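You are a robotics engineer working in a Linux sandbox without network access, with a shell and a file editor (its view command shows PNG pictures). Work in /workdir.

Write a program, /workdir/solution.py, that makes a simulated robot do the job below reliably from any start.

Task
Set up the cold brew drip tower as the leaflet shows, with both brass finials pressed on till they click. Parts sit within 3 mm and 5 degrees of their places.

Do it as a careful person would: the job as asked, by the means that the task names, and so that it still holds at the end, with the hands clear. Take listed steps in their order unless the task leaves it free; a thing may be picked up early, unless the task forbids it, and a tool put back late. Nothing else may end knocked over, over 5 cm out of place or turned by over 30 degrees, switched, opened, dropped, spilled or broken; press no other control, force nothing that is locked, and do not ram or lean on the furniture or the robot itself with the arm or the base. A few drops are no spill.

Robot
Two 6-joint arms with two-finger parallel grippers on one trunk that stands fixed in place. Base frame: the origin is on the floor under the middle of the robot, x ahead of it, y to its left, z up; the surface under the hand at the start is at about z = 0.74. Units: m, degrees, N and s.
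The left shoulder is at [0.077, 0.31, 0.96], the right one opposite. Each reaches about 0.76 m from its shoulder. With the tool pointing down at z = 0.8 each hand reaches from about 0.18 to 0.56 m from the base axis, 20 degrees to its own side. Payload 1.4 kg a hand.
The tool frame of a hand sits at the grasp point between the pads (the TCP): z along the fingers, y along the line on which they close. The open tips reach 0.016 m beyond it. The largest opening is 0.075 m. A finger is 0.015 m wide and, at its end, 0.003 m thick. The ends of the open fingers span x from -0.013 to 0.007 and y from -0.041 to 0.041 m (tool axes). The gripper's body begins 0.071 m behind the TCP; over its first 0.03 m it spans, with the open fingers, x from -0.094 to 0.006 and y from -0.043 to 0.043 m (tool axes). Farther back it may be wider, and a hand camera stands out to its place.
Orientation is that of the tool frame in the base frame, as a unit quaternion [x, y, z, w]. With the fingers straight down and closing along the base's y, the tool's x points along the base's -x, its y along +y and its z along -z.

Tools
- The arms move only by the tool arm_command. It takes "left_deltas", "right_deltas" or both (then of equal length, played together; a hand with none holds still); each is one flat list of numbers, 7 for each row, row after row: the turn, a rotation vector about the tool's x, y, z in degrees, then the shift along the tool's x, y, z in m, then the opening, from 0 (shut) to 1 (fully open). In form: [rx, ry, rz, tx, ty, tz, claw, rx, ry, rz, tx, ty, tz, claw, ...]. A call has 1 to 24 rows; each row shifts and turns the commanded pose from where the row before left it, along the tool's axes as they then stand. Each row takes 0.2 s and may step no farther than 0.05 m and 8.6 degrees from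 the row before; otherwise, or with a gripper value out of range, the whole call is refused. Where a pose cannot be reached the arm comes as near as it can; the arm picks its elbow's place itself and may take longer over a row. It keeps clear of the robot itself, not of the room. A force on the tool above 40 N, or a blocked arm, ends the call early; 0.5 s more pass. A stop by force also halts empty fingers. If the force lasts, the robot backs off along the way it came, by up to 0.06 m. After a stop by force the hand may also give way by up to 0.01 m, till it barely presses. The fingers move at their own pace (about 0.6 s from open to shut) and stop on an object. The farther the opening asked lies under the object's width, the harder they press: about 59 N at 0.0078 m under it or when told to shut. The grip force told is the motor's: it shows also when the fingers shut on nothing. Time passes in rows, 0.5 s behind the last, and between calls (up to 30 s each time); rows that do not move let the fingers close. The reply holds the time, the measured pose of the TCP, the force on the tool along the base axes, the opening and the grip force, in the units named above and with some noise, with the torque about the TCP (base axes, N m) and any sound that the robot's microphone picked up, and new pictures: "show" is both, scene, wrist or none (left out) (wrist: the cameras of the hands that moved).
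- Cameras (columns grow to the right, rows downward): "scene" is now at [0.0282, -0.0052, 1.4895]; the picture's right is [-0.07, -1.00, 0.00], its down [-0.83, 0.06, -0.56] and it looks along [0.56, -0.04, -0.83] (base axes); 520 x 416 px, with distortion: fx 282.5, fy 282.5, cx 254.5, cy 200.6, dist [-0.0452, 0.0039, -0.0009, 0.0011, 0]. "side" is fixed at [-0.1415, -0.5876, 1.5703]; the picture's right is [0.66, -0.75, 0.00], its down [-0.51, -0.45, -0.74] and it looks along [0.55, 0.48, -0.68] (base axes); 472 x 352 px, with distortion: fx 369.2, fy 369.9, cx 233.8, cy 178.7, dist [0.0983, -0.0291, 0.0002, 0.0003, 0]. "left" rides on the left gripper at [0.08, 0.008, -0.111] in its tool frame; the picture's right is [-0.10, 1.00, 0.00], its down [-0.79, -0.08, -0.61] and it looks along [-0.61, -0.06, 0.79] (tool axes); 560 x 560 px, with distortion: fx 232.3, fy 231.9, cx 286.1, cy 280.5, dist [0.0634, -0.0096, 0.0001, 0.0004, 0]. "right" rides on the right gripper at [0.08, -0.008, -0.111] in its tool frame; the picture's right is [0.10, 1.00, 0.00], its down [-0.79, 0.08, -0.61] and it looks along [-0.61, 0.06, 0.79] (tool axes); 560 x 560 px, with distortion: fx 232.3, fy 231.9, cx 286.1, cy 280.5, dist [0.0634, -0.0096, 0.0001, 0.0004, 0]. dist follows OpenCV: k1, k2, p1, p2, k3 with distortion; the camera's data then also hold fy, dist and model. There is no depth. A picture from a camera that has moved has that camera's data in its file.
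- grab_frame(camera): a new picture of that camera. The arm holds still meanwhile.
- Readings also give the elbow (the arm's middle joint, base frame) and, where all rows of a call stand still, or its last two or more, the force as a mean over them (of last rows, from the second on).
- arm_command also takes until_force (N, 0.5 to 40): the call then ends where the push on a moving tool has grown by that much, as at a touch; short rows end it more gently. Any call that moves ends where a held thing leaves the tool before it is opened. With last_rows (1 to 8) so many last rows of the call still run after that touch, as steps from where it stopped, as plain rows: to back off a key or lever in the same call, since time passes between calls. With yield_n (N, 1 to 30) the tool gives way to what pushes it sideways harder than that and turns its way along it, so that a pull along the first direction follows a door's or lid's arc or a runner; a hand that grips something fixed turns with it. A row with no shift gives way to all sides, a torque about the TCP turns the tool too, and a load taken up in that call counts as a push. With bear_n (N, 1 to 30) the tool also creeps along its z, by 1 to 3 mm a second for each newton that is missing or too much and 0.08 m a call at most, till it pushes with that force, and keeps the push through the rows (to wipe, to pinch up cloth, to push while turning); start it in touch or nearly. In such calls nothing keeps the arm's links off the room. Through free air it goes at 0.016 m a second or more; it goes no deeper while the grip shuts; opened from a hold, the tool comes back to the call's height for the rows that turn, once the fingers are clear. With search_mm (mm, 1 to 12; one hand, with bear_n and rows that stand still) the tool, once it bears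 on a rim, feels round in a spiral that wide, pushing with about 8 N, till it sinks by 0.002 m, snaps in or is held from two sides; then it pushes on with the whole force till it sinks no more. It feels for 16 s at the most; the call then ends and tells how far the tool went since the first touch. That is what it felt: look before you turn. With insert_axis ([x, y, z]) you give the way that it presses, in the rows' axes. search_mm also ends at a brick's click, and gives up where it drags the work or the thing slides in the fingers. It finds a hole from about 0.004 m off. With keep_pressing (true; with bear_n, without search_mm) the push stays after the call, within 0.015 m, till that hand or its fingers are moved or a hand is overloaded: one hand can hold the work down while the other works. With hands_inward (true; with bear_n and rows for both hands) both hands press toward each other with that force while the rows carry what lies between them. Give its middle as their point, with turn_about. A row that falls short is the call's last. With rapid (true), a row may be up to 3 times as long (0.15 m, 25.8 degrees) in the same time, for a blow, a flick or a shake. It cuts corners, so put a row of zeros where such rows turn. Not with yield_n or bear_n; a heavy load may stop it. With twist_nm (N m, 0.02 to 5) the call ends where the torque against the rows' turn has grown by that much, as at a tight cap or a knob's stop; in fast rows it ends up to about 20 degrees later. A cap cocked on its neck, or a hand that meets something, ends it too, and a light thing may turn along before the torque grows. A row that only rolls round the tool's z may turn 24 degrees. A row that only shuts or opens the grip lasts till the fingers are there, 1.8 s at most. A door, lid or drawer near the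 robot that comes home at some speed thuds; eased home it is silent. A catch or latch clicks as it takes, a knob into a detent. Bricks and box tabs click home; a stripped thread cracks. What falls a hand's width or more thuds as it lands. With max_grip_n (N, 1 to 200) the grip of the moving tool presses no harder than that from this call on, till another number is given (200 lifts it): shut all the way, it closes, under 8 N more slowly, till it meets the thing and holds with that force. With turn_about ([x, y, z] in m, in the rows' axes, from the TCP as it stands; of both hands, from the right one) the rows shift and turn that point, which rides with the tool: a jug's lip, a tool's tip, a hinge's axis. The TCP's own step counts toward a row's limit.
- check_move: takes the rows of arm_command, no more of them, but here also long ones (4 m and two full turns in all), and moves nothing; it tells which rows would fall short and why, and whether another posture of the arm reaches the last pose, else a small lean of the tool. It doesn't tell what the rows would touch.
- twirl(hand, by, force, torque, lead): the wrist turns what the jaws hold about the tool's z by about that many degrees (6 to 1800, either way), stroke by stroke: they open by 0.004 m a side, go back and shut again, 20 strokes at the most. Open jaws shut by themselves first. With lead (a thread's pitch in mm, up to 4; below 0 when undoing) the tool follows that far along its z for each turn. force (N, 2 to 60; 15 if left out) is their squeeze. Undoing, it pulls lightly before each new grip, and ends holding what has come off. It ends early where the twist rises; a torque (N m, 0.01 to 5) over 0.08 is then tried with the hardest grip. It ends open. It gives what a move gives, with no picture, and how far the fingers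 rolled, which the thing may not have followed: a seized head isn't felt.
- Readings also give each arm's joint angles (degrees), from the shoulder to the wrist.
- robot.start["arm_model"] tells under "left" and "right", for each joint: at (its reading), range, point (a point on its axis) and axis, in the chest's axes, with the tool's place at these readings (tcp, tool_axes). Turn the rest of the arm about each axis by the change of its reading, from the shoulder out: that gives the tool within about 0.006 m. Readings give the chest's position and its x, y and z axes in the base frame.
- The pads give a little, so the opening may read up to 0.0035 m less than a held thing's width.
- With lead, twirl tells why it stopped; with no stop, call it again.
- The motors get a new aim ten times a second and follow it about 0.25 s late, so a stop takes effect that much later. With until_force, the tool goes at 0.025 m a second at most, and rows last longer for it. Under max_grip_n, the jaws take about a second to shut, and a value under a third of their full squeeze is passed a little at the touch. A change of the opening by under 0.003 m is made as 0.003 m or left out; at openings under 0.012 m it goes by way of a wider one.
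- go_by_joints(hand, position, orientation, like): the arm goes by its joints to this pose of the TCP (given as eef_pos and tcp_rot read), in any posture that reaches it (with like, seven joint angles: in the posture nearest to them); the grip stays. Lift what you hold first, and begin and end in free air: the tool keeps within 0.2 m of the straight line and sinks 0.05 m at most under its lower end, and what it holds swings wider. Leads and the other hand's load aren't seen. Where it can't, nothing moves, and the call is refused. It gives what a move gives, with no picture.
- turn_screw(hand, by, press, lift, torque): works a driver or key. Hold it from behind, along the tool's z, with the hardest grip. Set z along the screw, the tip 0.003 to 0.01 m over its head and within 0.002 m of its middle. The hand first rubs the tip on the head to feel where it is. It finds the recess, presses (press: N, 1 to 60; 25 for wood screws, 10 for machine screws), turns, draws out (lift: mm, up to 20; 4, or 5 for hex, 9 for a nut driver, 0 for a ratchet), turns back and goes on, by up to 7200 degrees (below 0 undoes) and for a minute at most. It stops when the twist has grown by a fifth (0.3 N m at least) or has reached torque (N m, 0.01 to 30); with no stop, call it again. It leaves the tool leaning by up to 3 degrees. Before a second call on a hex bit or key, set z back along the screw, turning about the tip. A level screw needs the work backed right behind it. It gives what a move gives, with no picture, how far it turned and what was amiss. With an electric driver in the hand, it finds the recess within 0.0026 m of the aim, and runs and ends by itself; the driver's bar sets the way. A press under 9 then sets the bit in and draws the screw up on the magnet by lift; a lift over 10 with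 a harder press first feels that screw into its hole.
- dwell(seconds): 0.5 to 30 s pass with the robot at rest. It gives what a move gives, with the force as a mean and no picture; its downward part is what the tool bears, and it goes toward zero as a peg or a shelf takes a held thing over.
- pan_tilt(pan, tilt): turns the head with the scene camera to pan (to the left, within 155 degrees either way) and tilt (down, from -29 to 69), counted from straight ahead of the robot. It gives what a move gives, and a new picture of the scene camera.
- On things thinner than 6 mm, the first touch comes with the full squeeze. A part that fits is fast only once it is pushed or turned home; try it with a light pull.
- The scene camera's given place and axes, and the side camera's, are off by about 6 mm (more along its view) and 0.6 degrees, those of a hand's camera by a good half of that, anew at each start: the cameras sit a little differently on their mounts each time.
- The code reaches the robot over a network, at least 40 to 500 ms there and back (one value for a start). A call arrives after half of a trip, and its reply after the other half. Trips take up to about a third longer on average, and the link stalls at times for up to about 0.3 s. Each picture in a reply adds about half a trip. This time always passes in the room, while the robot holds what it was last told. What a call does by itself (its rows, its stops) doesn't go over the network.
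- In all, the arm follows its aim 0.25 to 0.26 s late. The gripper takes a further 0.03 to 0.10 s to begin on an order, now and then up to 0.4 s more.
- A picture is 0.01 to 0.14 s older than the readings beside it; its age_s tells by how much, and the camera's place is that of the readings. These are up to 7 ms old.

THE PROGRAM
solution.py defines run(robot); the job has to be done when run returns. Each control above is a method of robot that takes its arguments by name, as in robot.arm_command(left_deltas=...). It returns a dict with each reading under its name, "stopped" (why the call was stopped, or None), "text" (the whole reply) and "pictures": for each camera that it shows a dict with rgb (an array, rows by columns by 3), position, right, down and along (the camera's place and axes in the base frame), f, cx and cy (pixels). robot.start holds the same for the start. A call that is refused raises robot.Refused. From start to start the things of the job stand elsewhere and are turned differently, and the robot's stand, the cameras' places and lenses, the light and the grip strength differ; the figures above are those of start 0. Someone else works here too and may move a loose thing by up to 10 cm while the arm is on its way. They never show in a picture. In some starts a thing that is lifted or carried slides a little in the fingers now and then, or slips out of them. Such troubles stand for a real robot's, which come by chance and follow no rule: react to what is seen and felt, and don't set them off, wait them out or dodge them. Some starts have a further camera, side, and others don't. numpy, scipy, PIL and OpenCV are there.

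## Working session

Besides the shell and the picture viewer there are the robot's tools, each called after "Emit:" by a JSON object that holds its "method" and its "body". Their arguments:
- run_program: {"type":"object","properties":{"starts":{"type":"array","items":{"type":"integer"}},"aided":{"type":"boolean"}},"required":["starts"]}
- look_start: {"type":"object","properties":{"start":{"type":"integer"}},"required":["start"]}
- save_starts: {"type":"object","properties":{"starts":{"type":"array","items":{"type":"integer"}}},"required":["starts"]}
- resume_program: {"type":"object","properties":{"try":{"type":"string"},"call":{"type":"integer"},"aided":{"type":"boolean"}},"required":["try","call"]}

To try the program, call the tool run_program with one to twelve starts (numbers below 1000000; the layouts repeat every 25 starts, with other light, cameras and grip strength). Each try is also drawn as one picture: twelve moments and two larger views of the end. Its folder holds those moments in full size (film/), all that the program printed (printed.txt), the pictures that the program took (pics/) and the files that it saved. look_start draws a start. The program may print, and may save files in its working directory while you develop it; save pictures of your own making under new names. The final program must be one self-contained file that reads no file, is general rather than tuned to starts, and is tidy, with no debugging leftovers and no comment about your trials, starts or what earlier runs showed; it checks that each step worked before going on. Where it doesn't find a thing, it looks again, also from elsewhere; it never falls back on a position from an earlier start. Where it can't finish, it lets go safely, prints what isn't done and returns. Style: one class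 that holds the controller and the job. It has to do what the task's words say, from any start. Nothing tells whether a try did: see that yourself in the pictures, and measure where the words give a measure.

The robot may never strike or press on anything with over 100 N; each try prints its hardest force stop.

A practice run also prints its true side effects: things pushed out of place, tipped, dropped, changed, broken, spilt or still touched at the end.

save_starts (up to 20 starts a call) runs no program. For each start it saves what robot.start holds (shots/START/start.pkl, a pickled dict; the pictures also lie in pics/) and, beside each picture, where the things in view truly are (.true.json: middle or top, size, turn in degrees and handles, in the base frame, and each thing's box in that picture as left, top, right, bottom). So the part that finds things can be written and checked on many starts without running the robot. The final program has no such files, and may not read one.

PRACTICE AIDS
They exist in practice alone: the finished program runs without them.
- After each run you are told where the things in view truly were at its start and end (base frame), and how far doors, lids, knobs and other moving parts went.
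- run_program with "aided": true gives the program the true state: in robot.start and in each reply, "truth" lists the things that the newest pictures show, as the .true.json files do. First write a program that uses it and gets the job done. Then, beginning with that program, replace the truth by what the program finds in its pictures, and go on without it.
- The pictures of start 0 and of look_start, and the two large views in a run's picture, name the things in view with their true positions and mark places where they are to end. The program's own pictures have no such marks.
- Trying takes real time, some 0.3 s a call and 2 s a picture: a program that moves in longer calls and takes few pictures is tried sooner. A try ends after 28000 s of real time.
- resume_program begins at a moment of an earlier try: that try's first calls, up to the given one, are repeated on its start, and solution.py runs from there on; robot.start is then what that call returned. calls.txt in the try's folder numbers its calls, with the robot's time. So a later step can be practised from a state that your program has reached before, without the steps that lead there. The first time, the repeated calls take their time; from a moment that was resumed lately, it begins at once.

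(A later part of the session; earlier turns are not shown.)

```bash
cd /workdir; cat dev/main.py
```

```text
"""Sets up the cold brew drip tower.

Every thing on the table has a known shape. Its place is found by laying that shape's edges over the
pictures; the same fit tells where the hand truly is, and how a part sits between the fingers.
Shapes are written in mm, everything else is in m and radians unless it says otherwise.
"""
from functools import cache
from itertools import product
from types import SimpleNamespace

import cv2
import numpy as np
from scipy.spatial.transform import Rotation

MM = 1e-3
DEG = np.pi / 180
UP = np.array([0.0, 0.0, 1.0])
TABLE = 0.74
WALLS = 0.64
HANDS = ("left", "right")


# ---------------------------------------------------------------- poses

def pose(p=(0, 0, 0), R=None):
    T = np.eye(4)
    T[:3, 3] = p
    if R is not None:
        T[:3, :3] = R
    return T


def turn(vector):
    return cv2.Rodrigues(np.asarray(vector, float))[0]


def inv(T):
    return pose(-T[:3, :3].T @ T[:3, 3], T[:3, :3].T)


def apply(T, points):
    return np.asarray(points) @ T[:3, :3].T + T[:3, 3]


def exp6(twist):
    return pose(twist[:3], turn(twist[3:]))


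def log6(T):
    return np.r_[T[:3, 3], Rotation.from_matrix(T[:3, :3]).as_rotvec()]


def adjoint(T):
    """Carries a small twist from the frame T into the frame that T is given in."""
    R = T[:3, :3]
    return np.block([[R, np.cross(T[:3, 3], R.T).T], [np.zeros((3, 3)), R]])


def shifted(T, offset):
    T = T.copy()
    T[..., :3, 3] += offset
    return T


def spun(angle):
    return pose(R=turn(UP * angle))


def between(A, B, share):
    twist = log6(inv(A) @ B)
    return A @ exp6(twist * share)


def waypoints(A, B):
    """Poses about 15 mm or 6 degrees apart, from A to B."""
    twist = log6(inv(A) @ B)
    count = int(np.linalg.norm(twist * [1, 1, 1, 0.15, 0.15, 0.15]) / 0.015) + 2
    return [A @ exp6(twist * share) for share in np.linspace(0, 1, count)]


def spread(xy, z, tilt, yaw):
    """How far a pose may be off, from mm and degrees."""
    return np.diag([xy * MM, xy * MM, z * MM, tilt * DEG, tilt * DEG, yaw * DEG])


def heading_of(T):
    return np.arctan2(-T[0, 1], T[1, 1])


def tilt_of(T):
    return np.arccos(np.clip(T[2, 2], -1, 1))


def askew(A, B):
    """The angle between the z axes of two poses."""
    return tilt_of(inv(A) @ B)


def tool_axes(heading, pitch):
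    """Fingers leaning by pitch from straight down toward heading, closing along a level line."""
    return turn(UP * heading) @ turn([0, -pitch, 0]) @ np.diag([-1.0, 1.0, -1.0])


def node(name, local, parent=None, shape=None, **more):
    """A frame in a tree of frames."""
    return SimpleNamespace(name=name, local=local, parent=parent, shape=shape, **more)


def world(n):
    return n.local if n.parent is None else world(n.parent) @ n.local


def lineage(n):
    return [] if n is None else [n.name] + lineage(n.parent)


def attach(n, parent):
    T = world(n)
    n.parent = parent
    n.local = T if parent is None else inv(world(parent)) @ T


# ---------------------------------------------------------------- shapes

# Where a level outline shows as an edge: on the side near the eye or far from it, as the top or bottom
# edge of a wall, only from above or below, or only as the part of a top that stands against what is behind.
NEAR, FAR, TOP, BOTTOM, ABOVE, BELOW, SKYLINE, ALWAYS = range(8)


def circle(r, y=0, x=0, n=48):
    angle = np.arange(n) * 2 * np.pi / n
    return np.c_[np.cos(angle), np.sin(angle)] * r + [x, y]


def hull(*discs):
    points = np.vstack([circle(r, y, x, 96) for x, y, r in discs])
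    return cv2.convexHull(points.astype(np.float32))[:, 0].astype(float)


def rounded(length, width, r):
    return hull(*[(i * (length / 2 - r), j * (width / 2 - r), r) for i in (-1, 1) for j in (-1, 1)])


def rim(length, width):
    return [(0, side * (width / 2 - 2), length, 4, 10) for side in (-1, 1)] \
        + [(side * (length / 2 - 2), 0, 4, width, 10) for side in (-1, 1)]


def make_shape(loops=(), flanks=(), cones=(), glass=(), slabs=(), bars=(), wire=()):
    """loops: level outlines (outline, z, where seen). flanks: round walls whose sides show as edges.
    cones, glass: the round solids (r0, z0, r1, z1, x, y). slabs: flat solids (outline, z0, z1, hole).
    bars: low ribs that hide nothing (x, y, length, width, height). wire: a line that always shows."""
    rows = []
    for line, z, seen in loops:
        line = np.vstack([line, line[:1]])
        run = np.r_[0, np.cumsum(np.linalg.norm(np.diff(line, axis=0), axis=1))]
        n = int(max(24, run[-1]))
        at = (np.arange(n) + 0.5) * run[-1] / n
        xy = np.c_[np.interp(at, run, line[:, 0]), np.interp(at, run, line[:, 1])]
        along = np.roll(xy, -1, 0) - np.roll(xy, 1, 0)
        along /= np.linalg.norm(along, axis=1)[:, None]
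        rows.append(np.c_[xy, np.full(n, z), along, np.zeros(n), np.full(n, run[-1] / n), np.full(n, seen)])
    for a, b in zip(wire[:-1], wire[1:]):
        length = np.linalg.norm(b - a)
        n = int(2 * length)
        at = (np.arange(n)[:, None] + 0.5) / n
        rows.append(np.c_[a + at * (b - a), np.tile([*(b - a) / length, length / n, ALWAYS], (n, 1))])
    rows = np.vstack(rows)
    flanks, cones, glass = [[np.array(c + (0,) * (6 - len(c))) * MM for c in group]
                            for group in (flanks, cones, glass)]
    planes = []
    for line, z0, z1, hole in slabs:
        line = cv2.approxPolyDP(line.astype(np.float32), 0.6, True)[:, 0].astype(float)
        side = np.roll(line, -1, 0) - line
        normal = np.c_[side[:, 1], -side[:, 0], np.zeros(len(side))] / np.linalg.norm(side, axis=1)[:, None]
        reach = np.r_[np.sum(normal[:, :2] * line, 1), z1, -z0] - 0.5
        planes.append((np.vstack([normal, UP, -UP]), reach * MM, hole * MM))
    skin = [rows[::12, :3] * MM]
    for r0, z0, r1, z1, x, y in cones + glass:
        for t in np.linspace(0, 1, int((z1 - z0) / 0.015) + 2):
            skin.append(np.c_[circle(r0 + t * (r1 - r0), y, x, 10), np.full(10, z0 + t * (z1 - z0))])
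    skin = np.vstack(skin)
    centre = (skin.min(0) + skin.max(0)) / 2
    return SimpleNamespace(points=rows[:, :3] * MM, along=rows[:, 3:6], length=rows[:, 6] * MM, seen=rows[:, 7],
                           flanks=flanks, cones=cones, glass=glass, slabs=planes, bars=np.array(bars) * MM, skin=skin,
                           centre=centre, radius=np.linalg.norm(skin - centre, axis=1).max() + 0.004)


def pillar_shape(h):
    return make_shape(
        loops=[(circle(11.85), 0.1, BOTTOM), (circle(12.1), 12, NEAR), (circle(11.9), h - 0.15, TOP),
               (circle(3.6), h + 21.65, SKYLINE)],
        flanks=[(11.85, 0, 11.85, h), (4.88, h, 4.88, h + 20)], cones=[(12, 0, 12, h), (5, h, 5, h + 21)])


PEGS = (-75, 75)
PLATE = hull((0, 0, 42), *[(0, y, 17) for y in PEGS])
SHAPES = {
    "base": make_shape(
        loops=[(rounded(123.4, 198.4, 3), 2.7, NEAR), (rounded(123.9, 198.9, 3), 20.8, FAR), (circle(40.9), 21.8, NEAR),
               (circle(38.6), 29, FAR), (circle(41), 28.7, NEAR), (circle(36.7), 22, FAR)]
        + [(circle(4.8, y), 22, NEAR) for y in PEGS] + [(circle(3.4, y), 35.9, SKYLINE) for y in PEGS],
        flanks=[(4.85, 22, 4.85, 34, 0, y) for y in PEGS], cones=[(5, 22, 5, 35, 0, y) for y in PEGS],
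        slabs=[(rounded(123, 198, 3), 3, 21, 0)]),
    "frame tray": make_shape(
        loops=[(rounded(297.4, 257.4, 12), 0, NEAR), (rounded(300, 260, 12), 9.1, FAR)],
        slabs=[(rounded(297, 257, 12), 0, 4, 0)],
        bars=rim(300, 260) + [(x, y, 80, 8, 16) for x in (-95, 20) for y in (-46, 46)]
        + [(115, y, 9, 9, 17) for y in (-90, -30, 30, 90)]),
    "glass tray": make_shape(
        loops=[(rounded(258.1, 258.1, 12), 0.8, NEAR), (rounded(260, 260, 12), 9.8, FAR),
               (circle(31.8, 75, 75), 3.9, NEAR)],
        flanks=[(31.8, 4, 31.8, 44, 75, 75)], cones=[(32, 4, 32, 44, 75, 75)],
        slabs=[(rounded(258, 258, 12), 0, 4, 0)], bars=rim(260, 260)),
    "long pillar": pillar_shape(115),
    "short pillar": pillar_shape(90),
    "plate": make_shape(
        loops=[(PLATE, 0, BOTTOM), (PLATE, 10, TOP), (circle(26.15), 10, ABOVE), (circle(26.2), 0.15, FAR),
               (circle(26.15), 0, BELOW)] + [(circle(5.4, y), 10, ABOVE) for y in PEGS],
        slabs=[(PLATE, 0, 10, 26)]),
    "carafe": make_shape(
        loops=[(circle(36.4), 4.35, NEAR), (circle(23.1), 62.9, NEAR), (circle(23.2), 79.75, NEAR),
               (circle(20.8), 85.3, SKYLINE)],
        flanks=[(23.2, 63, 23.2, 79), (35.9, 4, 35.9, 38)],
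        glass=[(36, 0, 36, 42), (36, 42, 22, 62), (23, 62, 23, 85)]),
    "grounds chamber": make_shape(
        loops=[(circle(24.8), 2.6, NEAR), (circle(29.65), 47.85, NEAR), (circle(29.55), 56.6, NEAR),
               (circle(29.4), 59.5, SKYLINE)],
        flanks=[(29.6, 48, 29.6, 56), (29.2, 27, 29.2, 48), (25.5, 3, 25.5, 22)],
        glass=[(25, 0, 25, 24), (29, 24, 29, 60)]),
    "water chamber": make_shape(
        loops=[(circle(23.8), 20.9, NEAR), (circle(29.5), 102.85, NEAR), (circle(29.4), 111.6, NEAR),
               (circle(29), 114.6, SKYLINE)],
        flanks=[(29.5, 103, 29.5, 111), (28.8, 42, 28.8, 103), (25.2, 23, 25.2, 34)],
        glass=[(2, 0, 7, 20), (25, 20, 25, 38), (29, 38, 29, 115)]),
    "filter": make_shape(
        loops=[(circle(21.1), 3.8, ABOVE), (circle(6.3), 62.3, BOTTOM), (circle(6.5), 78.4, SKYLINE)],
        flanks=[(7.35, 64, 7.35, 77), (1.85, 4, 1.85, 62)], cones=[(7, 63, 7, 79), (21, 0, 21, 3.5)]),
    "lid": make_shape(
        loops=[(circle(23.8), 0, BOTTOM), (circle(29.6), 7.5, BOTTOM), (circle(29.7), 13.3, SKYLINE),
               (circle(8.6), 14.8, NEAR), (circle(7.3), 32.7, SKYLINE)],
        flanks=[(8.75, 15, 8.75, 31)], cones=[(8.6, 15, 8.6, 32), (30, 8, 30, 13), (24, 0, 24, 8)]),
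    "finial": make_shape(
        loops=[(circle(10.9), 0, BOTTOM), (circle(3.8), 28.65, SKYLINE)],
        flanks=[(10.85, 0, 10.85, 17), (11.1, 17, 9.7, 23.5), (9.6, 23.5, 6.2, 27.2)],
        cones=[(11, 0, 11, 18), (11, 18, 6, 28)]),
}
FINGER_OUTLINE = np.array([(-36.9, 0, -29.1), (-7.2, 0, 13.9), (5.3, 0, 14.7), (6.3, 2.4, 14.4),
                           (6.5, 7.15, -12.7), (7.9, 22.6, -54.1)])
FINGER_CORNERS = np.array([(-7, 0, 15), (6, 0, 15), (-7, 3, 15), (6, 3, 15), (7, 0, -62), (7, 27, -62),
                           (8, 23, -53), (-58, 0, -58), (-58, 26, -58)]) * MM
CAMERA_BALL = (86, 0, -119, 23)

# The parts as they come in their trays: kind, tray, place in the tray.
KIT = [(kind, tray + " tray", pose(np.array(place) * MM)) for kind, tray, place in [
    ("long pillar", "frame", (115, 90, 4)), ("long pillar", "frame", (115, 30, 4)),
    ("short pillar", "frame", (115, -30, 4)), ("short pillar", "frame", (115, -90, 4)),
    ("plate", "frame", (-95, 0, 16)), ("plate", "frame", (20, 0, 16)), ("carafe", "glass", (75, -45, 4)),
    ("grounds chamber", "glass", (-20, 80, 4)), ("filter", "glass", (-20, -5, 4)),
    ("water chamber", "glass", (75, 75, 6)), ("lid", "glass", (-20, -88, 4)), ("finial", "glass", (-95, 40, 4)),
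    ("finial", "glass", (-95, -40, 4))]]

# The leaflet's steps: kind, the place of its foot on the base (y, z), the height at which its foot meets the
# seat's mouth or tip, and the earlier steps whose parts make that seat.
STEPS = [SimpleNamespace(kind=kind, y=y * MM, z=z * MM, depth=(entry - z) * MM, on=on) for kind, y, z, entry, on in [
    ("carafe", 0, 22, 29, []), ("long pillar", -75, 22, 36, []), ("long pillar", 75, 22, 36, []),
    ("plate", 0, 137, 159, [1, 2]), ("grounds chamber", 0, 121, 145, [3]), ("filter", 0, 125, 181, [4]),
    ("short pillar", -75, 147, 159, [1]), ("short pillar", 75, 147, 159, [2]), ("plate", 0, 237, 259, [6, 7]),
    ("finial", 75, 247, 259, [7]), ("finial", -75, 247, 259, [6]), ("water chamber", 0, 209, 224, [8]),
    ("lid", 0, 317, 324, [11])]]


def handling(width, heights, ahead, pitch, gap, play, rise=25, hover=18):
    """width: across the grip. heights: of the grip above the foot, best first. ahead: of the grip from the TCP,
    best first. pitch: the best lean of the fingers (degrees). gap: opening to come by. play: of the part in its
    seat. rise: lift that frees it from its tray. hover: height over the seat's mouth at which it arrives."""
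    return SimpleNamespace(width=width * MM, heights=np.array(heights) * MM, ahead=np.array(ahead) * MM,
                           pitch=pitch * DEG, gap=gap * MM, play=play, rise=rise * MM, hover=hover * MM)


HANDLING = {
    "carafe": handling(46, [74], [5], 40, 72, 0.8),
    "long pillar": handling(24, [70, 85, 100, 50], [0, 8], 45, 46, 0.4),
    "short pillar": handling(24, [58, 70, 80, 40], [0, 8], 45, 46, 0.6),
    "plate": handling(67, [5.5], [5, 12], 30, 75, 0.6, hover=12),
    "grounds chamber": handling(59, [50], [0], 40, 75, 0.9),
    "filter": handling(14, [71], [7, 11], 40, 36, 1.2),
    "finial": handling(22, [13], [7, 10], 45, 44, 0.7),
    "water chamber": handling(59, [100, 80], [0], 50, 75, 1.0, rise=50, hover=34),
    "lid": handling(17, [26.5], [7, 11], 40, 40, 1.2),
}


@cache
def grips(kind):
    """The ways to hold a part, best first: the tool's pose in the part's frame, the point between the pads, and
    a cost. A plate is taken between its big hole and one end; a steep finger would wedge in the hole."""
    how, found = HANDLING[kind], []
    plate = kind == "plate"
    fingers, body = gripper_balls(how.width + 0.006)
    pitches = np.arange(0, 38, 2.5) if plate else np.r_[0:91:5, 100:180:10, -170:0:10]
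    for pitch, (first, height), (second, ahead), aside in product(
            pitches * DEG, enumerate(how.heights), enumerate(how.ahead), (-0.0585, 0.0585) if plate else (0,)):
        R, point = tool_axes(0, pitch), np.array([0, aside, height])
        T = pose(point - ahead * R[:, 2], R)
        near, close = [np.min(distance_to(SHAPES[kind], apply(T, b[:, :3])) - b[:, 3]) for b in (body, fingers)]
        lean = abs(pitch - how.pitch) / DEG
        cost = min(lean ** 2 / 100, 6 + lean / 10) + 0.7 * first ** 1.5 + 3 * second + 3 * (plate and lean > 6) \
            * (pitch > how.pitch) + (max(15 - near / MM, 0) / 6) ** 2
        if near > 0.003 and (plate or close > -0.001):
            found.append(SimpleNamespace(pose=T, point=point, pitch=pitch, cost=cost))
    return sorted(found, key=lambda grip: grip.cost)


def waiting(kind, grip):
    """Where the open hand waits before it goes down to a grip."""
    return shifted(grip, 0.03 * UP if kind == "plate" else 0.015 * UP - 0.035 * grip[..., :3, 2])


def visible_edges(shape, eye):
    """Points, directions and lengths of the edges that face an eye given in the shape's frame."""
    sight = eye - shape.points
    facing = (sight[:, 0] * shape.along[:, 1] - sight[:, 1] * shape.along[:, 0]) \
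        / np.linalg.norm(sight[:, :2], axis=1).clip(1e-6)
    above = sight[:, 2] > 0
    shows = np.choose(shape.seen.astype(int), [
        facing > 0.05, (facing < -0.05) & above, above | (facing > 0), ~above | (facing > 0), above, ~above,
        (facing < 0) == above, True])
< truncated lines 329-540 >
    misfit = samples.offsets - np.sum((uv - samples.uv) * samples.normal, 1)[:, None]
    likely = samples.clarity * np.exp(-0.5 * (misfit / scale) ** 2)
    best = np.arange(len(uv)), likely.argmax(1)
    samples.match = likely[best]
    weight = likely[best] / (likely.sum(1) + 0.15) * np.sqrt(samples.clarity[best]) / max(scale, 0.7) ** 2
    pull = np.stack([np.sum((pixels(view, seen + 1e-5 * axis) - uv) * samples.normal, 1) / 1e-5
                     for axis in np.eye(3)], 1) @ camera[:3, :3].T
    moved, moving = lineage(samples.thing), lineage(view.camera)
    columns, slopes = [], []
    for k, (n, leeway, _) in enumerate(loose):
        sign = (n.name in moved) - (n.name in moving)
        if sign:
            T = world(n)
            slopes.append(sign * np.c_[pull @ T[:3, :3], np.cross(places - T[:3, 3], pull) @ T[:3, :3]] @ leeway)
            columns += range(6 * k, 6 * k + 6)
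    return misfit[best], weight, columns, np.hstack(slopes) if slopes else np.zeros((len(uv), 0))


def fit(views, things, loose, blockers=None, scales=(3, 2, 1.3, 0.9), spacing=3.0):
    """Moves the loose nodes (node, leeway, expected pose) till the things' edges lie on the pictures' edges.
    Returns each thing's match (0 to 1) with its number of samples, and each loose node's covariance."""
    leeways = [np.linalg.inv(leeway + 1e-8 * np.eye(6)) for _, leeway, _ in loose]
    for scale in scales:
        groups = [s for view in views for s in edge_samples(view, things, blockers or things, spacing)]
        for samples in groups:
            find_edges(samples, np.ceil(2.5 * scale + 1))
        for _ in range(3):
            H = np.eye(6 * len(loose))
            g = -np.concatenate([back @ log6(inv(expected) @ n.local) for (n, _, expected), back in zip(loose, leeways)])
            for samples in groups:
                misfit, weight, columns, slopes = edge_equations(samples, loose, scale)
                H[np.ix_(columns, columns)] += slopes.T @ (slopes * weight[:, None])
                g[columns] += slopes.T @ (weight * misfit)
            step = np.linalg.solve(H, g).reshape(-1, 6)
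            for (n, leeway, _), change in zip(loose, step):
                n.local = n.local @ exp6(leeway @ change)
    result = SimpleNamespace(match={}, count={}, doubt={}, groups=groups)
    for thing in things:
        matches = np.concatenate([s.match for s in groups if s.thing is thing] + [[]])
        result.count[thing.name] = len(matches)
        result.match[thing.name] = matches.sum() / max(len(matches), 1)
    result.mean, count = mean_match(result, things), sum(result.count.values())
    result.worth = result.mean * count / (count + 20)
    covariance = np.linalg.inv(H)
    for k, (n, leeway, _) in enumerate(loose):
        result.doubt[n.name] = leeway @ covariance[6 * k:6 * k + 6, 6 * k:6 * k + 6] @ leeway.T
    return result


def mean_match(result, things):
    counts = [result.count[thing.name] for thing in things]
    return np.dot(counts, [result.match[thing.name] for thing in things]) / max(sum(counts), 1)


def edge_response(view, blur):
    """For twelve directions, how near each pixel is to an edge across that direction."""
    if blur not in view.responses:
        smooth = cv2.GaussianBlur(np.log(view.image + 40), (0, 0), 0.9)
        gx, gy = cv2.Sobel(smooth, -1, 1, 0) / 8, cv2.Sobel(smooth, -1, 0, 1) / 8
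        xx, xy, yy = (gx * gx).sum(2), (gx * gy).sum(2), (gy * gy).sum(2)
        angle = 0.5 * np.arctan2(2 * xy, xx - yy)
        strength = (xx + yy) / (xx + yy + 0.06 ** 2) * view.free
        disc = cv2.getStructuringElement(cv2.MORPH_ELLIPSE, (2 * blur + 1, 2 * blur + 1))
        view.responses[blur] = np.stack([
            cv2.GaussianBlur(cv2.dilate(strength * np.cos(angle - k * np.pi / 12) ** 16, disc), (0, 0), 0.6 * blur)
            for k in range(12)])
    return view.responses[blur]


def guesses(views, things, n, leeway, tries=2000, keep=4, blur=3):
    """The poses of a node, within its leeway, at which the things' edges agree best with the pictures, each with
    its score."""
    T, sights = world(n), []
    for view in views:
        groups = edge_samples(view, things, things, 6.0)
        if groups:
            ends = np.stack([np.vstack([apply(inv(T) @ world(s.thing), s.points + reach * s.along) for s in groups])
                             for reach in (0, 1e-3)])
            chosen = np.linspace(0, ends.shape[1] - 1, min(ends.shape[1], 250)).astype(int)
            sights.append((view, ends[:, None, chosen], inv(world(view.camera)) @ T))
    if not sights:
        return [(0.0, n.local)]

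    def agreement(draws):
        twist = draws @ leeway.T
        R, shift = Rotation.from_rotvec(twist[:, 3:]).as_matrix(), twist[:, None, :3]
        score = -0.002 * (draws ** 2).sum(1)
        for view, ends, to_camera in sights:
            moved = (ends - shift) @ R if n.name in lineage(view.camera) else ends @ R.transpose(0, 2, 1) + shift
            uv, beside = pixels(view, apply(to_camera, moved))
            way = beside - uv
            bins = np.round(np.arctan2(way[..., 0], -way[..., 1]) * 12 / np.pi).astype(int) % 12
            good, whole = usable(view, uv)
            response = edge_response(view, blur)[bins, whole[..., 1], whole[..., 0]]
            score += np.where(good, response, 0.15).mean(1) / len(views)
        return score

    random = np.random.default_rng(0)
    used = np.abs(leeway).sum(0) > 1e-6
    draws = random.normal(size=(tries, 6)) * used
    draws[0] = 0
    scores = np.concatenate([agreement(part) for part in np.array_split(draws, tries // 1000 + 1)])
    for shrink in (0.25, 0.1, 0.04):
        best = draws[np.argsort(-scores)[:30]]
        draws = np.vstack([best, np.repeat(best, 15, 0) + random.normal(size=(450, 6)) * used * shrink])
        scores = agreement(draws)
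    distinct = []
    for k in np.argsort(-scores)[:150]:
        if all(np.linalg.norm(draws[k] - draws[other]) > 0.3 for other in distinct):
            distinct.append(k)
    return [(scores[k], n.local @ exp6(leeway @ draws[k])) for k in distinct[:keep]]


def locate(views, things, n, leeway, blockers=None, **search):
    """Puts a node at the pose that fits best of all within its leeway."""
    expected, best = n.local, None
    for _, guess in guesses(views, things, n, leeway, **search):
        n.local = guess
        result = fit(views, things, [(n, 2 * leeway, expected)], blockers, scales=(2.5, 1.5, 0.9))
        if best is None or result.worth > best.worth:
            best, best.local = result, n.local
    n.local = best.local
    return best


def blank_edges(view, groups):
    """Leaves the edges that are accounted for out of a view."""
    for samples in groups:
        for uv in samples.uv[samples.match > 0.4]:
            cv2.circle(view.free, uv.round().astype(int).tolist(), 2, 0, -1)
    view.responses.clear()


def changes(before, now):
    """The pixels at which the picture of a fixed camera has changed."""
    ratio = np.subtract(*[np.log(cv2.GaussianBlur(view.image, (0, 0), 1) + 30) for view in (now, before)])
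    change = np.linalg.norm(ratio - np.median(ratio, axis=(0, 1)), axis=2)
    return (change > max(0.08, 7 * np.median(change))).astype(np.uint8)


def rays_through(view, mask, most=24):
    """Rays from a camera through points spread over the marked pixels."""
    weight = cv2.GaussianBlur(mask.astype(np.float32), (0, 0), 2.5)
    matrix = np.array([[view.focal[0], 0, view.middle[0]], [0, view.focal[1], view.middle[1]], [0, 0, 1]])
    rays = []
    while len(rays) < most and weight.max() > 0.25:
        pixel = cv2.minMaxLoc(weight)[3]
        flat = cv2.undistortPoints(np.array([[pixel]], float), matrix, view.dist)
        rays.append(world(view.camera)[:3, :3] @ np.r_[flat.ravel(), 1])
        cv2.circle(weight, pixel, 10, 0, -1)
    return rays


def lying_about(kind, floors):
    """The ways in which a part may stand or lie near spots, each as a pose with its leeway."""
    found = []
    for floor, stance in product(floors, stances(kind)):
        upright = abs(stance[2, 2]) > 0.99
        headings = range(0, 180, 30) if kind == "plate" else [0] if upright else range(0, 360, 30)
        found += [(resting(kind, stance, floor + 0.002 * UP, heading * DEG), spread(20, 4, 4, 12 * (len(headings) > 1)))
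                  for heading in headings]
    return found


def level(shape, T, leeway):
    """A leeway along the room's axes and about the middle of a shape at T, in that shape's frame."""
    return adjoint(inv(T) @ pose(apply(T, shape.centre))) @ leeway


def try_pose(views, shape, T, leeway, blockers):
    probe = node("probe", T, None, shape)
    result = fit(views, [probe], [(probe, level(shape, T, leeway), T)], blockers + [probe], spacing=2.0)
    result.local, result.views = probe.local, views
    return result


def search(views, shape, candidates, blockers):
    """Tries a shape at and around candidate poses, and returns its best fits to the pictures."""
    rough = []
    for T, leeway in candidates:
        if views and all(inside(view, pixels(view, apply(inv(world(view.camera)) @ T, shape.centre))) for view in views):
            probe = node("probe", T, None, shape)
            rough += guesses(views, [probe], probe, level(shape, T, leeway), tries=1500, keep=2)
    return [try_pose(views, shape, T, spread(8, 8, 8, 8), blockers)
            for _, T in sorted(rough, key=lambda guess: -guess[0])[:24]]


# ---------------------------------------------------------------- the arms

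JOINT_LIMITS = np.array([(-148, 148), (-88, 118), (2, 175), (-88, 88), (2, 178), (-118, 118)]) * DEG
JOINT_STIFFNESS = (270, 270, 270, 12, 12, 12)
UPPER_ARM, FOREARM, WRIST, HAND, CRANK, ELBOW_BEND = 0.264, 0.2523, 0.074, 0.166, 0.044, 13.77 * DEG


def side_of(hand):
    return 1 if hand == "left" else -1


def arm_foot(hand):
    return np.array([0.06, 0.3 * side_of(hand), 0.96])


def parking(hand):
    """Where a hand waits, out of the other's way and of the head's sight of the table."""
    return pose([0.28, 0.41 * side_of(hand), 1.02], tool_axes(0.3 * side_of(hand), 15 * DEG))


def bearing(hand, point):
    return np.arctan2(*(point - arm_foot(hand))[1::-1])


def distance_to_stand(points):
    """Distance from the platform and the two posts that carry the arms."""
    x, y, z = np.moveaxis(points, -1, 0)
    return np.minimum(np.hypot((x - 0.158).clip(0), (z - 0.853).clip(0)),
                      np.hypot((np.hypot(x - 0.06, abs(y) - 0.3) - 0.062).clip(0), (z - 1.0).clip(0)))


def posture(hand, T):
    """The arm at one or many tool poses: a point and the axis of each joint, how far the wrist is twisted, and
    the room left to the nearest limit."""
    def dot(a, b):
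        return np.sum(a * b, -1, keepdims=True)

    x, z, tcp = T[..., :3, 0], T[..., :3, 2], T[..., :3, 3]
    wrist = tcp - CRANK * x - HAND * z
    out = (wrist - arm_foot(hand)) * [1, 1, 0]
    out /= np.sqrt(dot(out, out))
    across = np.cross(UP, out)
    lean = np.arctan2(dot(z, out), dot(z, UP)) % (2 * np.pi)
    shoulder = arm_foot(hand) + 0.02 * out
    bend = wrist - WRIST * (np.sin(lean) * out + np.cos(lean) * UP)
    r, h = dot(bend - shoulder, out), dot(bend - shoulder, UP)
    elbow = np.arccos(np.clip((r * r + h * h - UPPER_ARM ** 2 - FOREARM ** 2) / (2 * UPPER_ARM * FOREARM), -1, 1))
    lift = np.arctan2(r, h) - np.arctan2(FOREARM * np.sin(elbow), UPPER_ARM + FOREARM * np.cos(elbow))
    yaw_axis = np.cos(lean) * out - np.sin(lean) * UP
    yaw = np.arccos(np.clip(dot(z, across), -1, 1))
    roll = np.arctan2(dot(x, np.cross(z, yaw_axis)), dot(x, yaw_axis))
    angles = np.concatenate([np.arctan2(out[..., 1:2], out[..., :1]), lift, elbow + ELBOW_BEND,
                             lean - lift - elbow - ELBOW_BEND, yaw, roll], -1)
    camera = distance_to_stand(tcp + (CAMERA_BALL[0] * x + CAMERA_BALL[2] * z) * MM) - CAMERA_BALL[3] * MM
    room = np.concatenate([angles - JOINT_LIMITS[:, 0], JOINT_LIMITS[:, 1] - angles, camera[..., None] * DEG / MM,
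                           (UPPER_ARM + FOREARM - np.hypot(r, h)) * DEG / (2 * MM)], -1).min(-1)
    points = [arm_foot(hand), shoulder, shoulder + UPPER_ARM * (np.sin(lift) * out + np.cos(lift) * UP), bend,
              wrist, wrist]
    return SimpleNamespace(points=points, axes=[UP, across, across, across, yaw_axis, z], room=room, across=across,
                           twist=np.hypot(yaw - np.pi / 2, roll)[..., 0])


def ways(hand, start, goal):
    """Corners of ways from one tool pose to another, the low and direct ones first. The others rise higher, or
    draw the hand in toward the arm's foot while it swings over."""
    def drawn_in(T, pull, height):
        return shifted(T, max(height - T[2, 3], 0) * UP - pull * spun(bearing(hand, T[:3, 3]))[:3, 0])

    def reach(T):
        return np.linalg.norm((T[:3, 3] - arm_foot(hand))[:2])

    for height in min(start[2, 3], goal[2, 3]) + np.arange(0, 0.36, 0.02):
        high, low = [[shifted(T, UP * np.clip(height - T[2, 3], 0, climb)) for T in (start, goal)] for climb in (1, 0.03)]
        yield [start, *high, goal]
        for (a, b), pull in ((high, 0.06), (low, 0.06), (low, 0.12), (low, 0.18), (low, -0.06)):
            yield [start, a, drawn_in(between(a, b, 0.5), pull, height), b, goal]
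        for radius in (0.36, 0.28):
            yield [start, low[0], *[drawn_in(T, max(reach(T) - radius, 0), height) for T in low], low[1], goal]


def leaning(hand, T, force):
    """The pose to aim at so that the tool, held still at T, pushes with a force."""
    arm, aim = posture(hand, T), T
    for point, axis, stiffness in list(zip(arm.points, arm.axes, JOINT_STIFFNESS))[::-1]:
        R = turn(axis * (np.cross(axis, T[:3, 3] - point) @ force) / stiffness)
        aim = pose(point - R @ point, R) @ aim
    return aim


def error_terms(hand, T):
    """How the true tool pose may differ from a reading T, one column for each cause at its usual size:
    joint zeros, sag under weight, a shift of the measured room, and the camera's mount."""
    arm = posture(hand, T)
    R, p = T[:3, :3], T[:3, 3]
    points, axes = np.array(arm.points), np.array(arm.axes)
    joints = np.r_[(np.cross(axes, p - points) @ R).T, (axes @ R).T]
    weights = [(10, points[1:3].mean(0), 1), (10, points[2:4].mean(0), 2), (5, points[4], 3),
               (7, apply(T, [-0.04, 0, -0.1]), 5)]
    torque = np.array([sum(w * np.cross(UP, at - points[j]) @ axes[j] for w, at, last in weights if last >= j)
                       for j in range(6)])
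    room = adjoint(inv(T) @ pose([0.45, 0, TABLE])) @ spread(8, 3, 0.1, 0.6)
    return np.hstack([joints * 2.5 * DEG, joints * torque * 0.15 * DEG, room, spread(1, 1, 0.3, 0.3)])


LOCAL_ERROR = spread(0.8, 0.8, 0.15, 0.15) ** 2
CHANCE_ERROR = spread(0.5, 0.5, 0.08, 0.08) ** 2


def likeness(A, B):
    """Near 1 for tool poses in which the arm errs alike, falling to 0 with their distance."""
    return np.exp(-np.sum(((A - B) / [0.7, 0.7, 0.7, 0.15]) ** 2, axis=(-2, -1)))
```

```bash
cd /workdir; sed -n 262,480p dev/main.py
```

```text
# The leaflet's steps: kind, the place of its foot on the base (y, z), the height at which its foot meets the
# seat's mouth or tip, and the earlier steps whose parts make that seat.
STEPS = [SimpleNamespace(kind=kind, y=y * MM, z=z * MM, depth=(entry - z) * MM, on=on) for kind, y, z, entry, on in [
    ("carafe", 0, 22, 29, []), ("long pillar", -75, 22, 36, []), ("long pillar", 75, 22, 36, []),
    ("plate", 0, 137, 159, [1, 2]), ("grounds chamber", 0, 121, 145, [3]), ("filter", 0, 125, 181, [4]),
    ("short pillar", -75, 147, 159, [1]), ("short pillar", 75, 147, 159, [2]), ("plate", 0, 237, 259, [6, 7]),
    ("finial", 75, 247, 259, [7]), ("finial", -75, 247, 259, [6]), ("water chamber", 0, 209, 224, [8]),
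    ("lid", 0, 317, 324, [11])]]


def handling(width, heights, ahead, pitch, gap, play, rise=25, hover=18):
    """width: across the grip. heights: of the grip above the foot, best first. ahead: of the grip from the TCP,
    best first. pitch: the best lean of the fingers (degrees). gap: opening to come by. play: of the part in its
    seat. rise: lift that frees it from its tray. hover: height over the seat's mouth at which it arrives."""
    return SimpleNamespace(width=width * MM, heights=np.array(heights) * MM, ahead=np.array(ahead) * MM,
                           pitch=pitch * DEG, gap=gap * MM, play=play, rise=rise * MM, hover=hover * MM)


HANDLING = {
    "carafe": handling(46, [74], [5], 40, 72, 0.8),
    "long pillar": handling(24, [70, 85, 100, 50], [0, 8], 45, 46, 0.4),
    "short pillar": handling(24, [58, 70, 80, 40], [0, 8], 45, 46, 0.6),
    "plate": handling(67, [5.5], [5, 12], 30, 75, 0.6, hover=12),
    "grounds chamber": handling(59, [50], [0], 40, 75, 0.9),
    "filter": handling(14, [71], [7, 11], 40, 36, 1.2),
    "finial": handling(22, [13], [7, 10], 45, 44, 0.7),
    "water chamber": handling(59, [100, 80], [0], 50, 75, 1.0, rise=50, hover=34),
    "lid": handling(17, [26.5], [7, 11], 40, 40, 1.2),
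}


@cache
def grips(kind):
    """The ways to hold a part, best first: the tool's pose in the part's frame, the point between the pads, and
    a cost. A plate is taken between its big hole and one end; a steep finger would wedge in the hole."""
    how, found = HANDLING[kind], []
    plate = kind == "plate"
    fingers, body = gripper_balls(how.width + 0.006)
    pitches = np.arange(0, 38, 2.5) if plate else np.r_[0:91:5, 100:180:10, -170:0:10]
    for pitch, (first, height), (second, ahead), aside in product(
            pitches * DEG, enumerate(how.heights), enumerate(how.ahead), (-0.0585, 0.0585) if plate else (0,)):
        R, point = tool_axes(0, pitch), np.array([0, aside, height])
        T = pose(point - ahead * R[:, 2], R)
        near, close = [np.min(distance_to(SHAPES[kind], apply(T, b[:, :3])) - b[:, 3]) for b in (body, fingers)]
        lean = abs(pitch - how.pitch) / DEG
        cost = min(lean ** 2 / 100, 6 + lean / 10) + 0.7 * first ** 1.5 + 3 * second + 3 * (plate and lean > 6) \
            * (pitch > how.pitch) + (max(15 - near / MM, 0) / 6) ** 2
        if near > 0.003 and (plate or close > -0.001):
            found.append(SimpleNamespace(pose=T, point=point, pitch=pitch, cost=cost))
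    return sorted(found, key=lambda grip: grip.cost)


def waiting(kind, grip):
    """Where the open hand waits before it goes down to a grip."""
    return shifted(grip, 0.03 * UP if kind == "plate" else 0.015 * UP - 0.035 * grip[..., :3, 2])


def visible_edges(shape, eye):
    """Points, directions and lengths of the edges that face an eye given in the shape's frame."""
    sight = eye - shape.points
    facing = (sight[:, 0] * shape.along[:, 1] - sight[:, 1] * shape.along[:, 0]) \
        / np.linalg.norm(sight[:, :2], axis=1).clip(1e-6)
    above = sight[:, 2] > 0
    shows = np.choose(shape.seen.astype(int), [
        facing > 0.05, (facing < -0.05) & above, above | (facing > 0), ~above | (facing > 0), above, ~above,
        (facing < 0) == above, True])
    points, along, length = [shape.points[shows]], [shape.along[shows]], [shape.length[shows]]
    for r0, z0, r1, z1, x, y in shape.flanks:
        e = eye - [x, y, 0]
        graze = (r0 + (r1 - r0) * (e[2] - z0) / (z1 - z0)) / max(np.hypot(*e[:2]), 1e-6)
        if abs(graze) >= 1:
            continue
        size = np.hypot(r1 - r0, z1 - z0)
        n = int(max(2, size / MM))
        at = (np.arange(n)[:, None] + 0.5) / n
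        for side in (-1, 1):
            angle = np.arctan2(e[1], e[0]) + side * np.arccos(graze)
            out = np.array([np.cos(angle), np.sin(angle), 0])
            a, b = out * r0 + [x, y, z0], out * r1 + [x, y, z1]
            points.append(a + at * (b - a))
            along.append(np.tile(side * (b - a) / size, (n, 1)))
            length.append(np.full(n, size / n))
    return np.concatenate(points), np.concatenate(along), np.concatenate(length)


def hidden_by(shape, eye, points, own):
    """Which points the shape hides from the eye, all in the shape's frame."""
    ray = points - eye
    end = 1 - MM / np.linalg.norm(ray, axis=1)
    rise = np.where(np.abs(ray[:, 2]) < 1e-9, 1e-9, ray[:, 2])
    hidden = np.zeros(len(points), bool)
    grow = -0.4 * MM if own else 0.0
    for r0, z0, r1, z1, x, y in shape.cones + ([] if own else shape.glass):
        a, b = (z0 - grow - eye[2]) / rise, (z1 + grow - eye[2]) / rise
        first, last = np.maximum(np.minimum(a, b), 0), np.minimum(np.maximum(a, b), end)
        slope = (r1 - r0) / (z1 - z0)
        r, dr, e = r0 + grow + slope * (eye[2] - z0), slope * rise, eye[:2] - [x, y]
        A, B, C = ray[:, 0] ** 2 + ray[:, 1] ** 2 - dr ** 2, ray[:, :2] @ e - r * dr, e @ e - r * r
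        nearest = np.clip(-B / np.where(np.abs(A) < 1e-12, 1e-12, A), first, last)
        hidden |= (first < last) & (np.minimum.reduce([A * t * t + 2 * B * t + C for t in (first, last, nearest)]) < 0)
    for normals, reach, hole in shape.slabs:
        speed = ray @ normals.T
        speed = np.where(np.abs(speed) < 1e-9, 1e-9, speed)
        t = (reach - normals @ eye) / speed
        first = np.where(speed < 0, t, 0).max(1).clip(0)
        last = np.minimum(np.where(speed > 0, t, 1).min(1), end)
        widest = np.maximum(*[np.linalg.norm(eye[:2] + u[:, None] * ray[:, :2], axis=1) for u in (first, last)])
        hidden |= (first < last) & (widest > hole + 0.3 * MM)
    return hidden


def distance_to(shape, points):
    """Distance of points in the shape's frame from its solids; below zero inside."""
    best = np.full(points.shape[:-1], np.inf)
    height = points[..., 2]
    parts = []
    for r0, z0, r1, z1, x, y in shape.cones + shape.glass:
        r = r0 + (r1 - r0) * np.clip((height - z0) / (z1 - z0), 0, 1)
        parts.append((np.hypot(points[..., 0] - x, points[..., 1] - y) - r, np.maximum(z0 - height, height - z1)))
    for normals, reach, hole in shape.slabs:
        beyond = points @ normals.T - reach
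        aside = beyond[..., :-2].max(-1)
        if hole:
            aside = np.maximum(aside, hole - np.hypot(points[..., 0], points[..., 1]))
        parts.append((aside, beyond[..., -2:].max(-1)))
    for x, y, length, width, top in shape.bars:
        parts.append((np.maximum(abs(points[..., 0] - x) - length / 2, abs(points[..., 1] - y) - width / 2),
                      height - top))
    for aside, beyond in parts:
        best = np.minimum(best, np.hypot(aside.clip(0), beyond.clip(0)) + np.maximum(aside, beyond).clip(None, 0))
    return best


def stances(kind):
    """The poses in which a part can rest on a level surface, upright first. A lying one has its foot toward -x."""
    shape, found = SHAPES[kind], [np.eye(4)]
    if kind == "plate":
        return found
    profile = np.c_[np.hypot(*shape.skin[:, :2].T), shape.skin[:, 2]] / MM
    outline = cv2.convexHull(np.vstack([profile, profile * [-1, 1]]).astype(np.float32))
    corners = cv2.approxPolyDP(outline, 1.5, True)[:, 0] * MM
    for a, b in zip(corners, np.roll(corners, -1, 0)):
        length = np.linalg.norm(b - a)
        along = (b - a) / length
        out = along[::-1] * [1, -1]
        balance = (shape.centre[::2] - a) @ along
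        if out[0] > -0.1 and out[1] > -0.5 and length > 0.016 and -0.004 < balance < length + 0.004:
            found.append(pose(UP * (out @ a), turn([0, np.arctan2(out[0], -out[1]), 0])))
    return found


def resting(kind, stance, spot, heading):
    """A part in a stance with its middle over a spot."""
    T = spun(heading) @ stance
    return shifted(T, spot - apply(T, SHAPES[kind].centre) * [1, 1, 0])


def gripper_balls(opening):
    """The hand as balls in the tool frame (x, y, z, radius): the fingers, and all behind them."""
    fingers = []
    for z in (14, 6, -4, -16, -30, -44, -58):
        back, thick = -7 - 0.7 * (14 - z), np.interp(z, (-54, -13, 15), (23, 7, 2.4))
        for x in np.linspace(back, 6, int((6 - back) / 14) + 2):
            fingers += [(x, side * (opening / MM / 2 + y), z, 1) for side in (-1, 1) for y in (0, thick)]
    half = max(43, opening / MM / 2 + 27) - 8
    body = [(x, y, z, 9) for x in np.linspace(-86, -1, 6) for y in np.linspace(-half, half, 7) for z in (-69, -92)]
    body += [(-44, 0, z, 33) for z in range(-115, -260, -25)] + [(-100, 0, -165, 40), CAMERA_BALL]
    body += [(x, 0, -122, 6) for x in range(0, 70, 10)]
    return np.array(fingers) * MM, np.array(body) * MM


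# ---------------------------------------------------------------- pictures

def make_view(picture, camera):
    height, width = picture["rgb"].shape[:2]
    return SimpleNamespace(
        camera=camera, image=picture["rgb"].astype(np.float32), size=np.array([width, height]),
        focal=np.array([picture["f"], picture.get("fy", picture["f"])]),
        middle=np.array([picture["cx"], picture["cy"]]), dist=np.asarray(picture.get("dist", np.zeros(5)), float),
        free=np.ones((height, width), np.uint8), responses={})


def camera_pose(picture):
    u, _, v = np.linalg.svd(np.c_[picture["right"], picture["down"], picture["along"]])
    return pose(picture["position"], u @ v)


def pixels(view, points):
    """Pixels of points in the camera's frame."""
    depth = np.maximum(points[..., 2], 1e-3)
    x, y = points[..., 0] / depth, points[..., 1] / depth
    k1, k2, p1, p2, k3 = view.dist
    r2 = x * x + y * y
    q = np.minimum(r2, 3.5)
    gain = 1 + q * (k1 + q * (k2 + q * k3))
    return np.stack([x * gain + 2 * p1 * x * y + p2 * (r2 + 2 * x * x),
                     y * gain + p1 * (r2 + 2 * y * y) + 2 * p2 * x * y], -1) * view.focal + view.middle


def inside(view, uv):
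    return (uv[..., 0] > 3) & (uv[..., 0] < view.size[0] - 4) & (uv[..., 1] > 3) & (uv[..., 1] < view.size[1] - 4)


def usable(view, uv):
    """Whether pixels lie in the picture and clear of the robot, and their whole-number places."""
    within = inside(view, uv)
    whole = np.where(within[..., None], uv, 0).round().astype(int)
    return within & (view.free[whole[..., 1], whole[..., 0]] > 0), whole


def mask_own_gripper(view, opening):
    blocked = np.zeros_like(view.free)
    solids = [(FINGER_CORNERS + [0, opening / 2, 0]) * [1, side, 1] for side in (-1, 1)]
    half = max(0.043, opening / 2 + 0.027)
    solids.append([(x, y, z) for x in (0.008, -0.094) for y in (-half, half) for z in (-0.061, -0.11)])
    solids.append([(x, y, z) for x in (-0.012, -0.07) for y in (-0.03, 0.03) for z in (-0.1, -0.17)])
    for corners in solids:
        uv = pixels(view, apply(inv(view.camera.local), corners)).clip(-2000, 2000)
```

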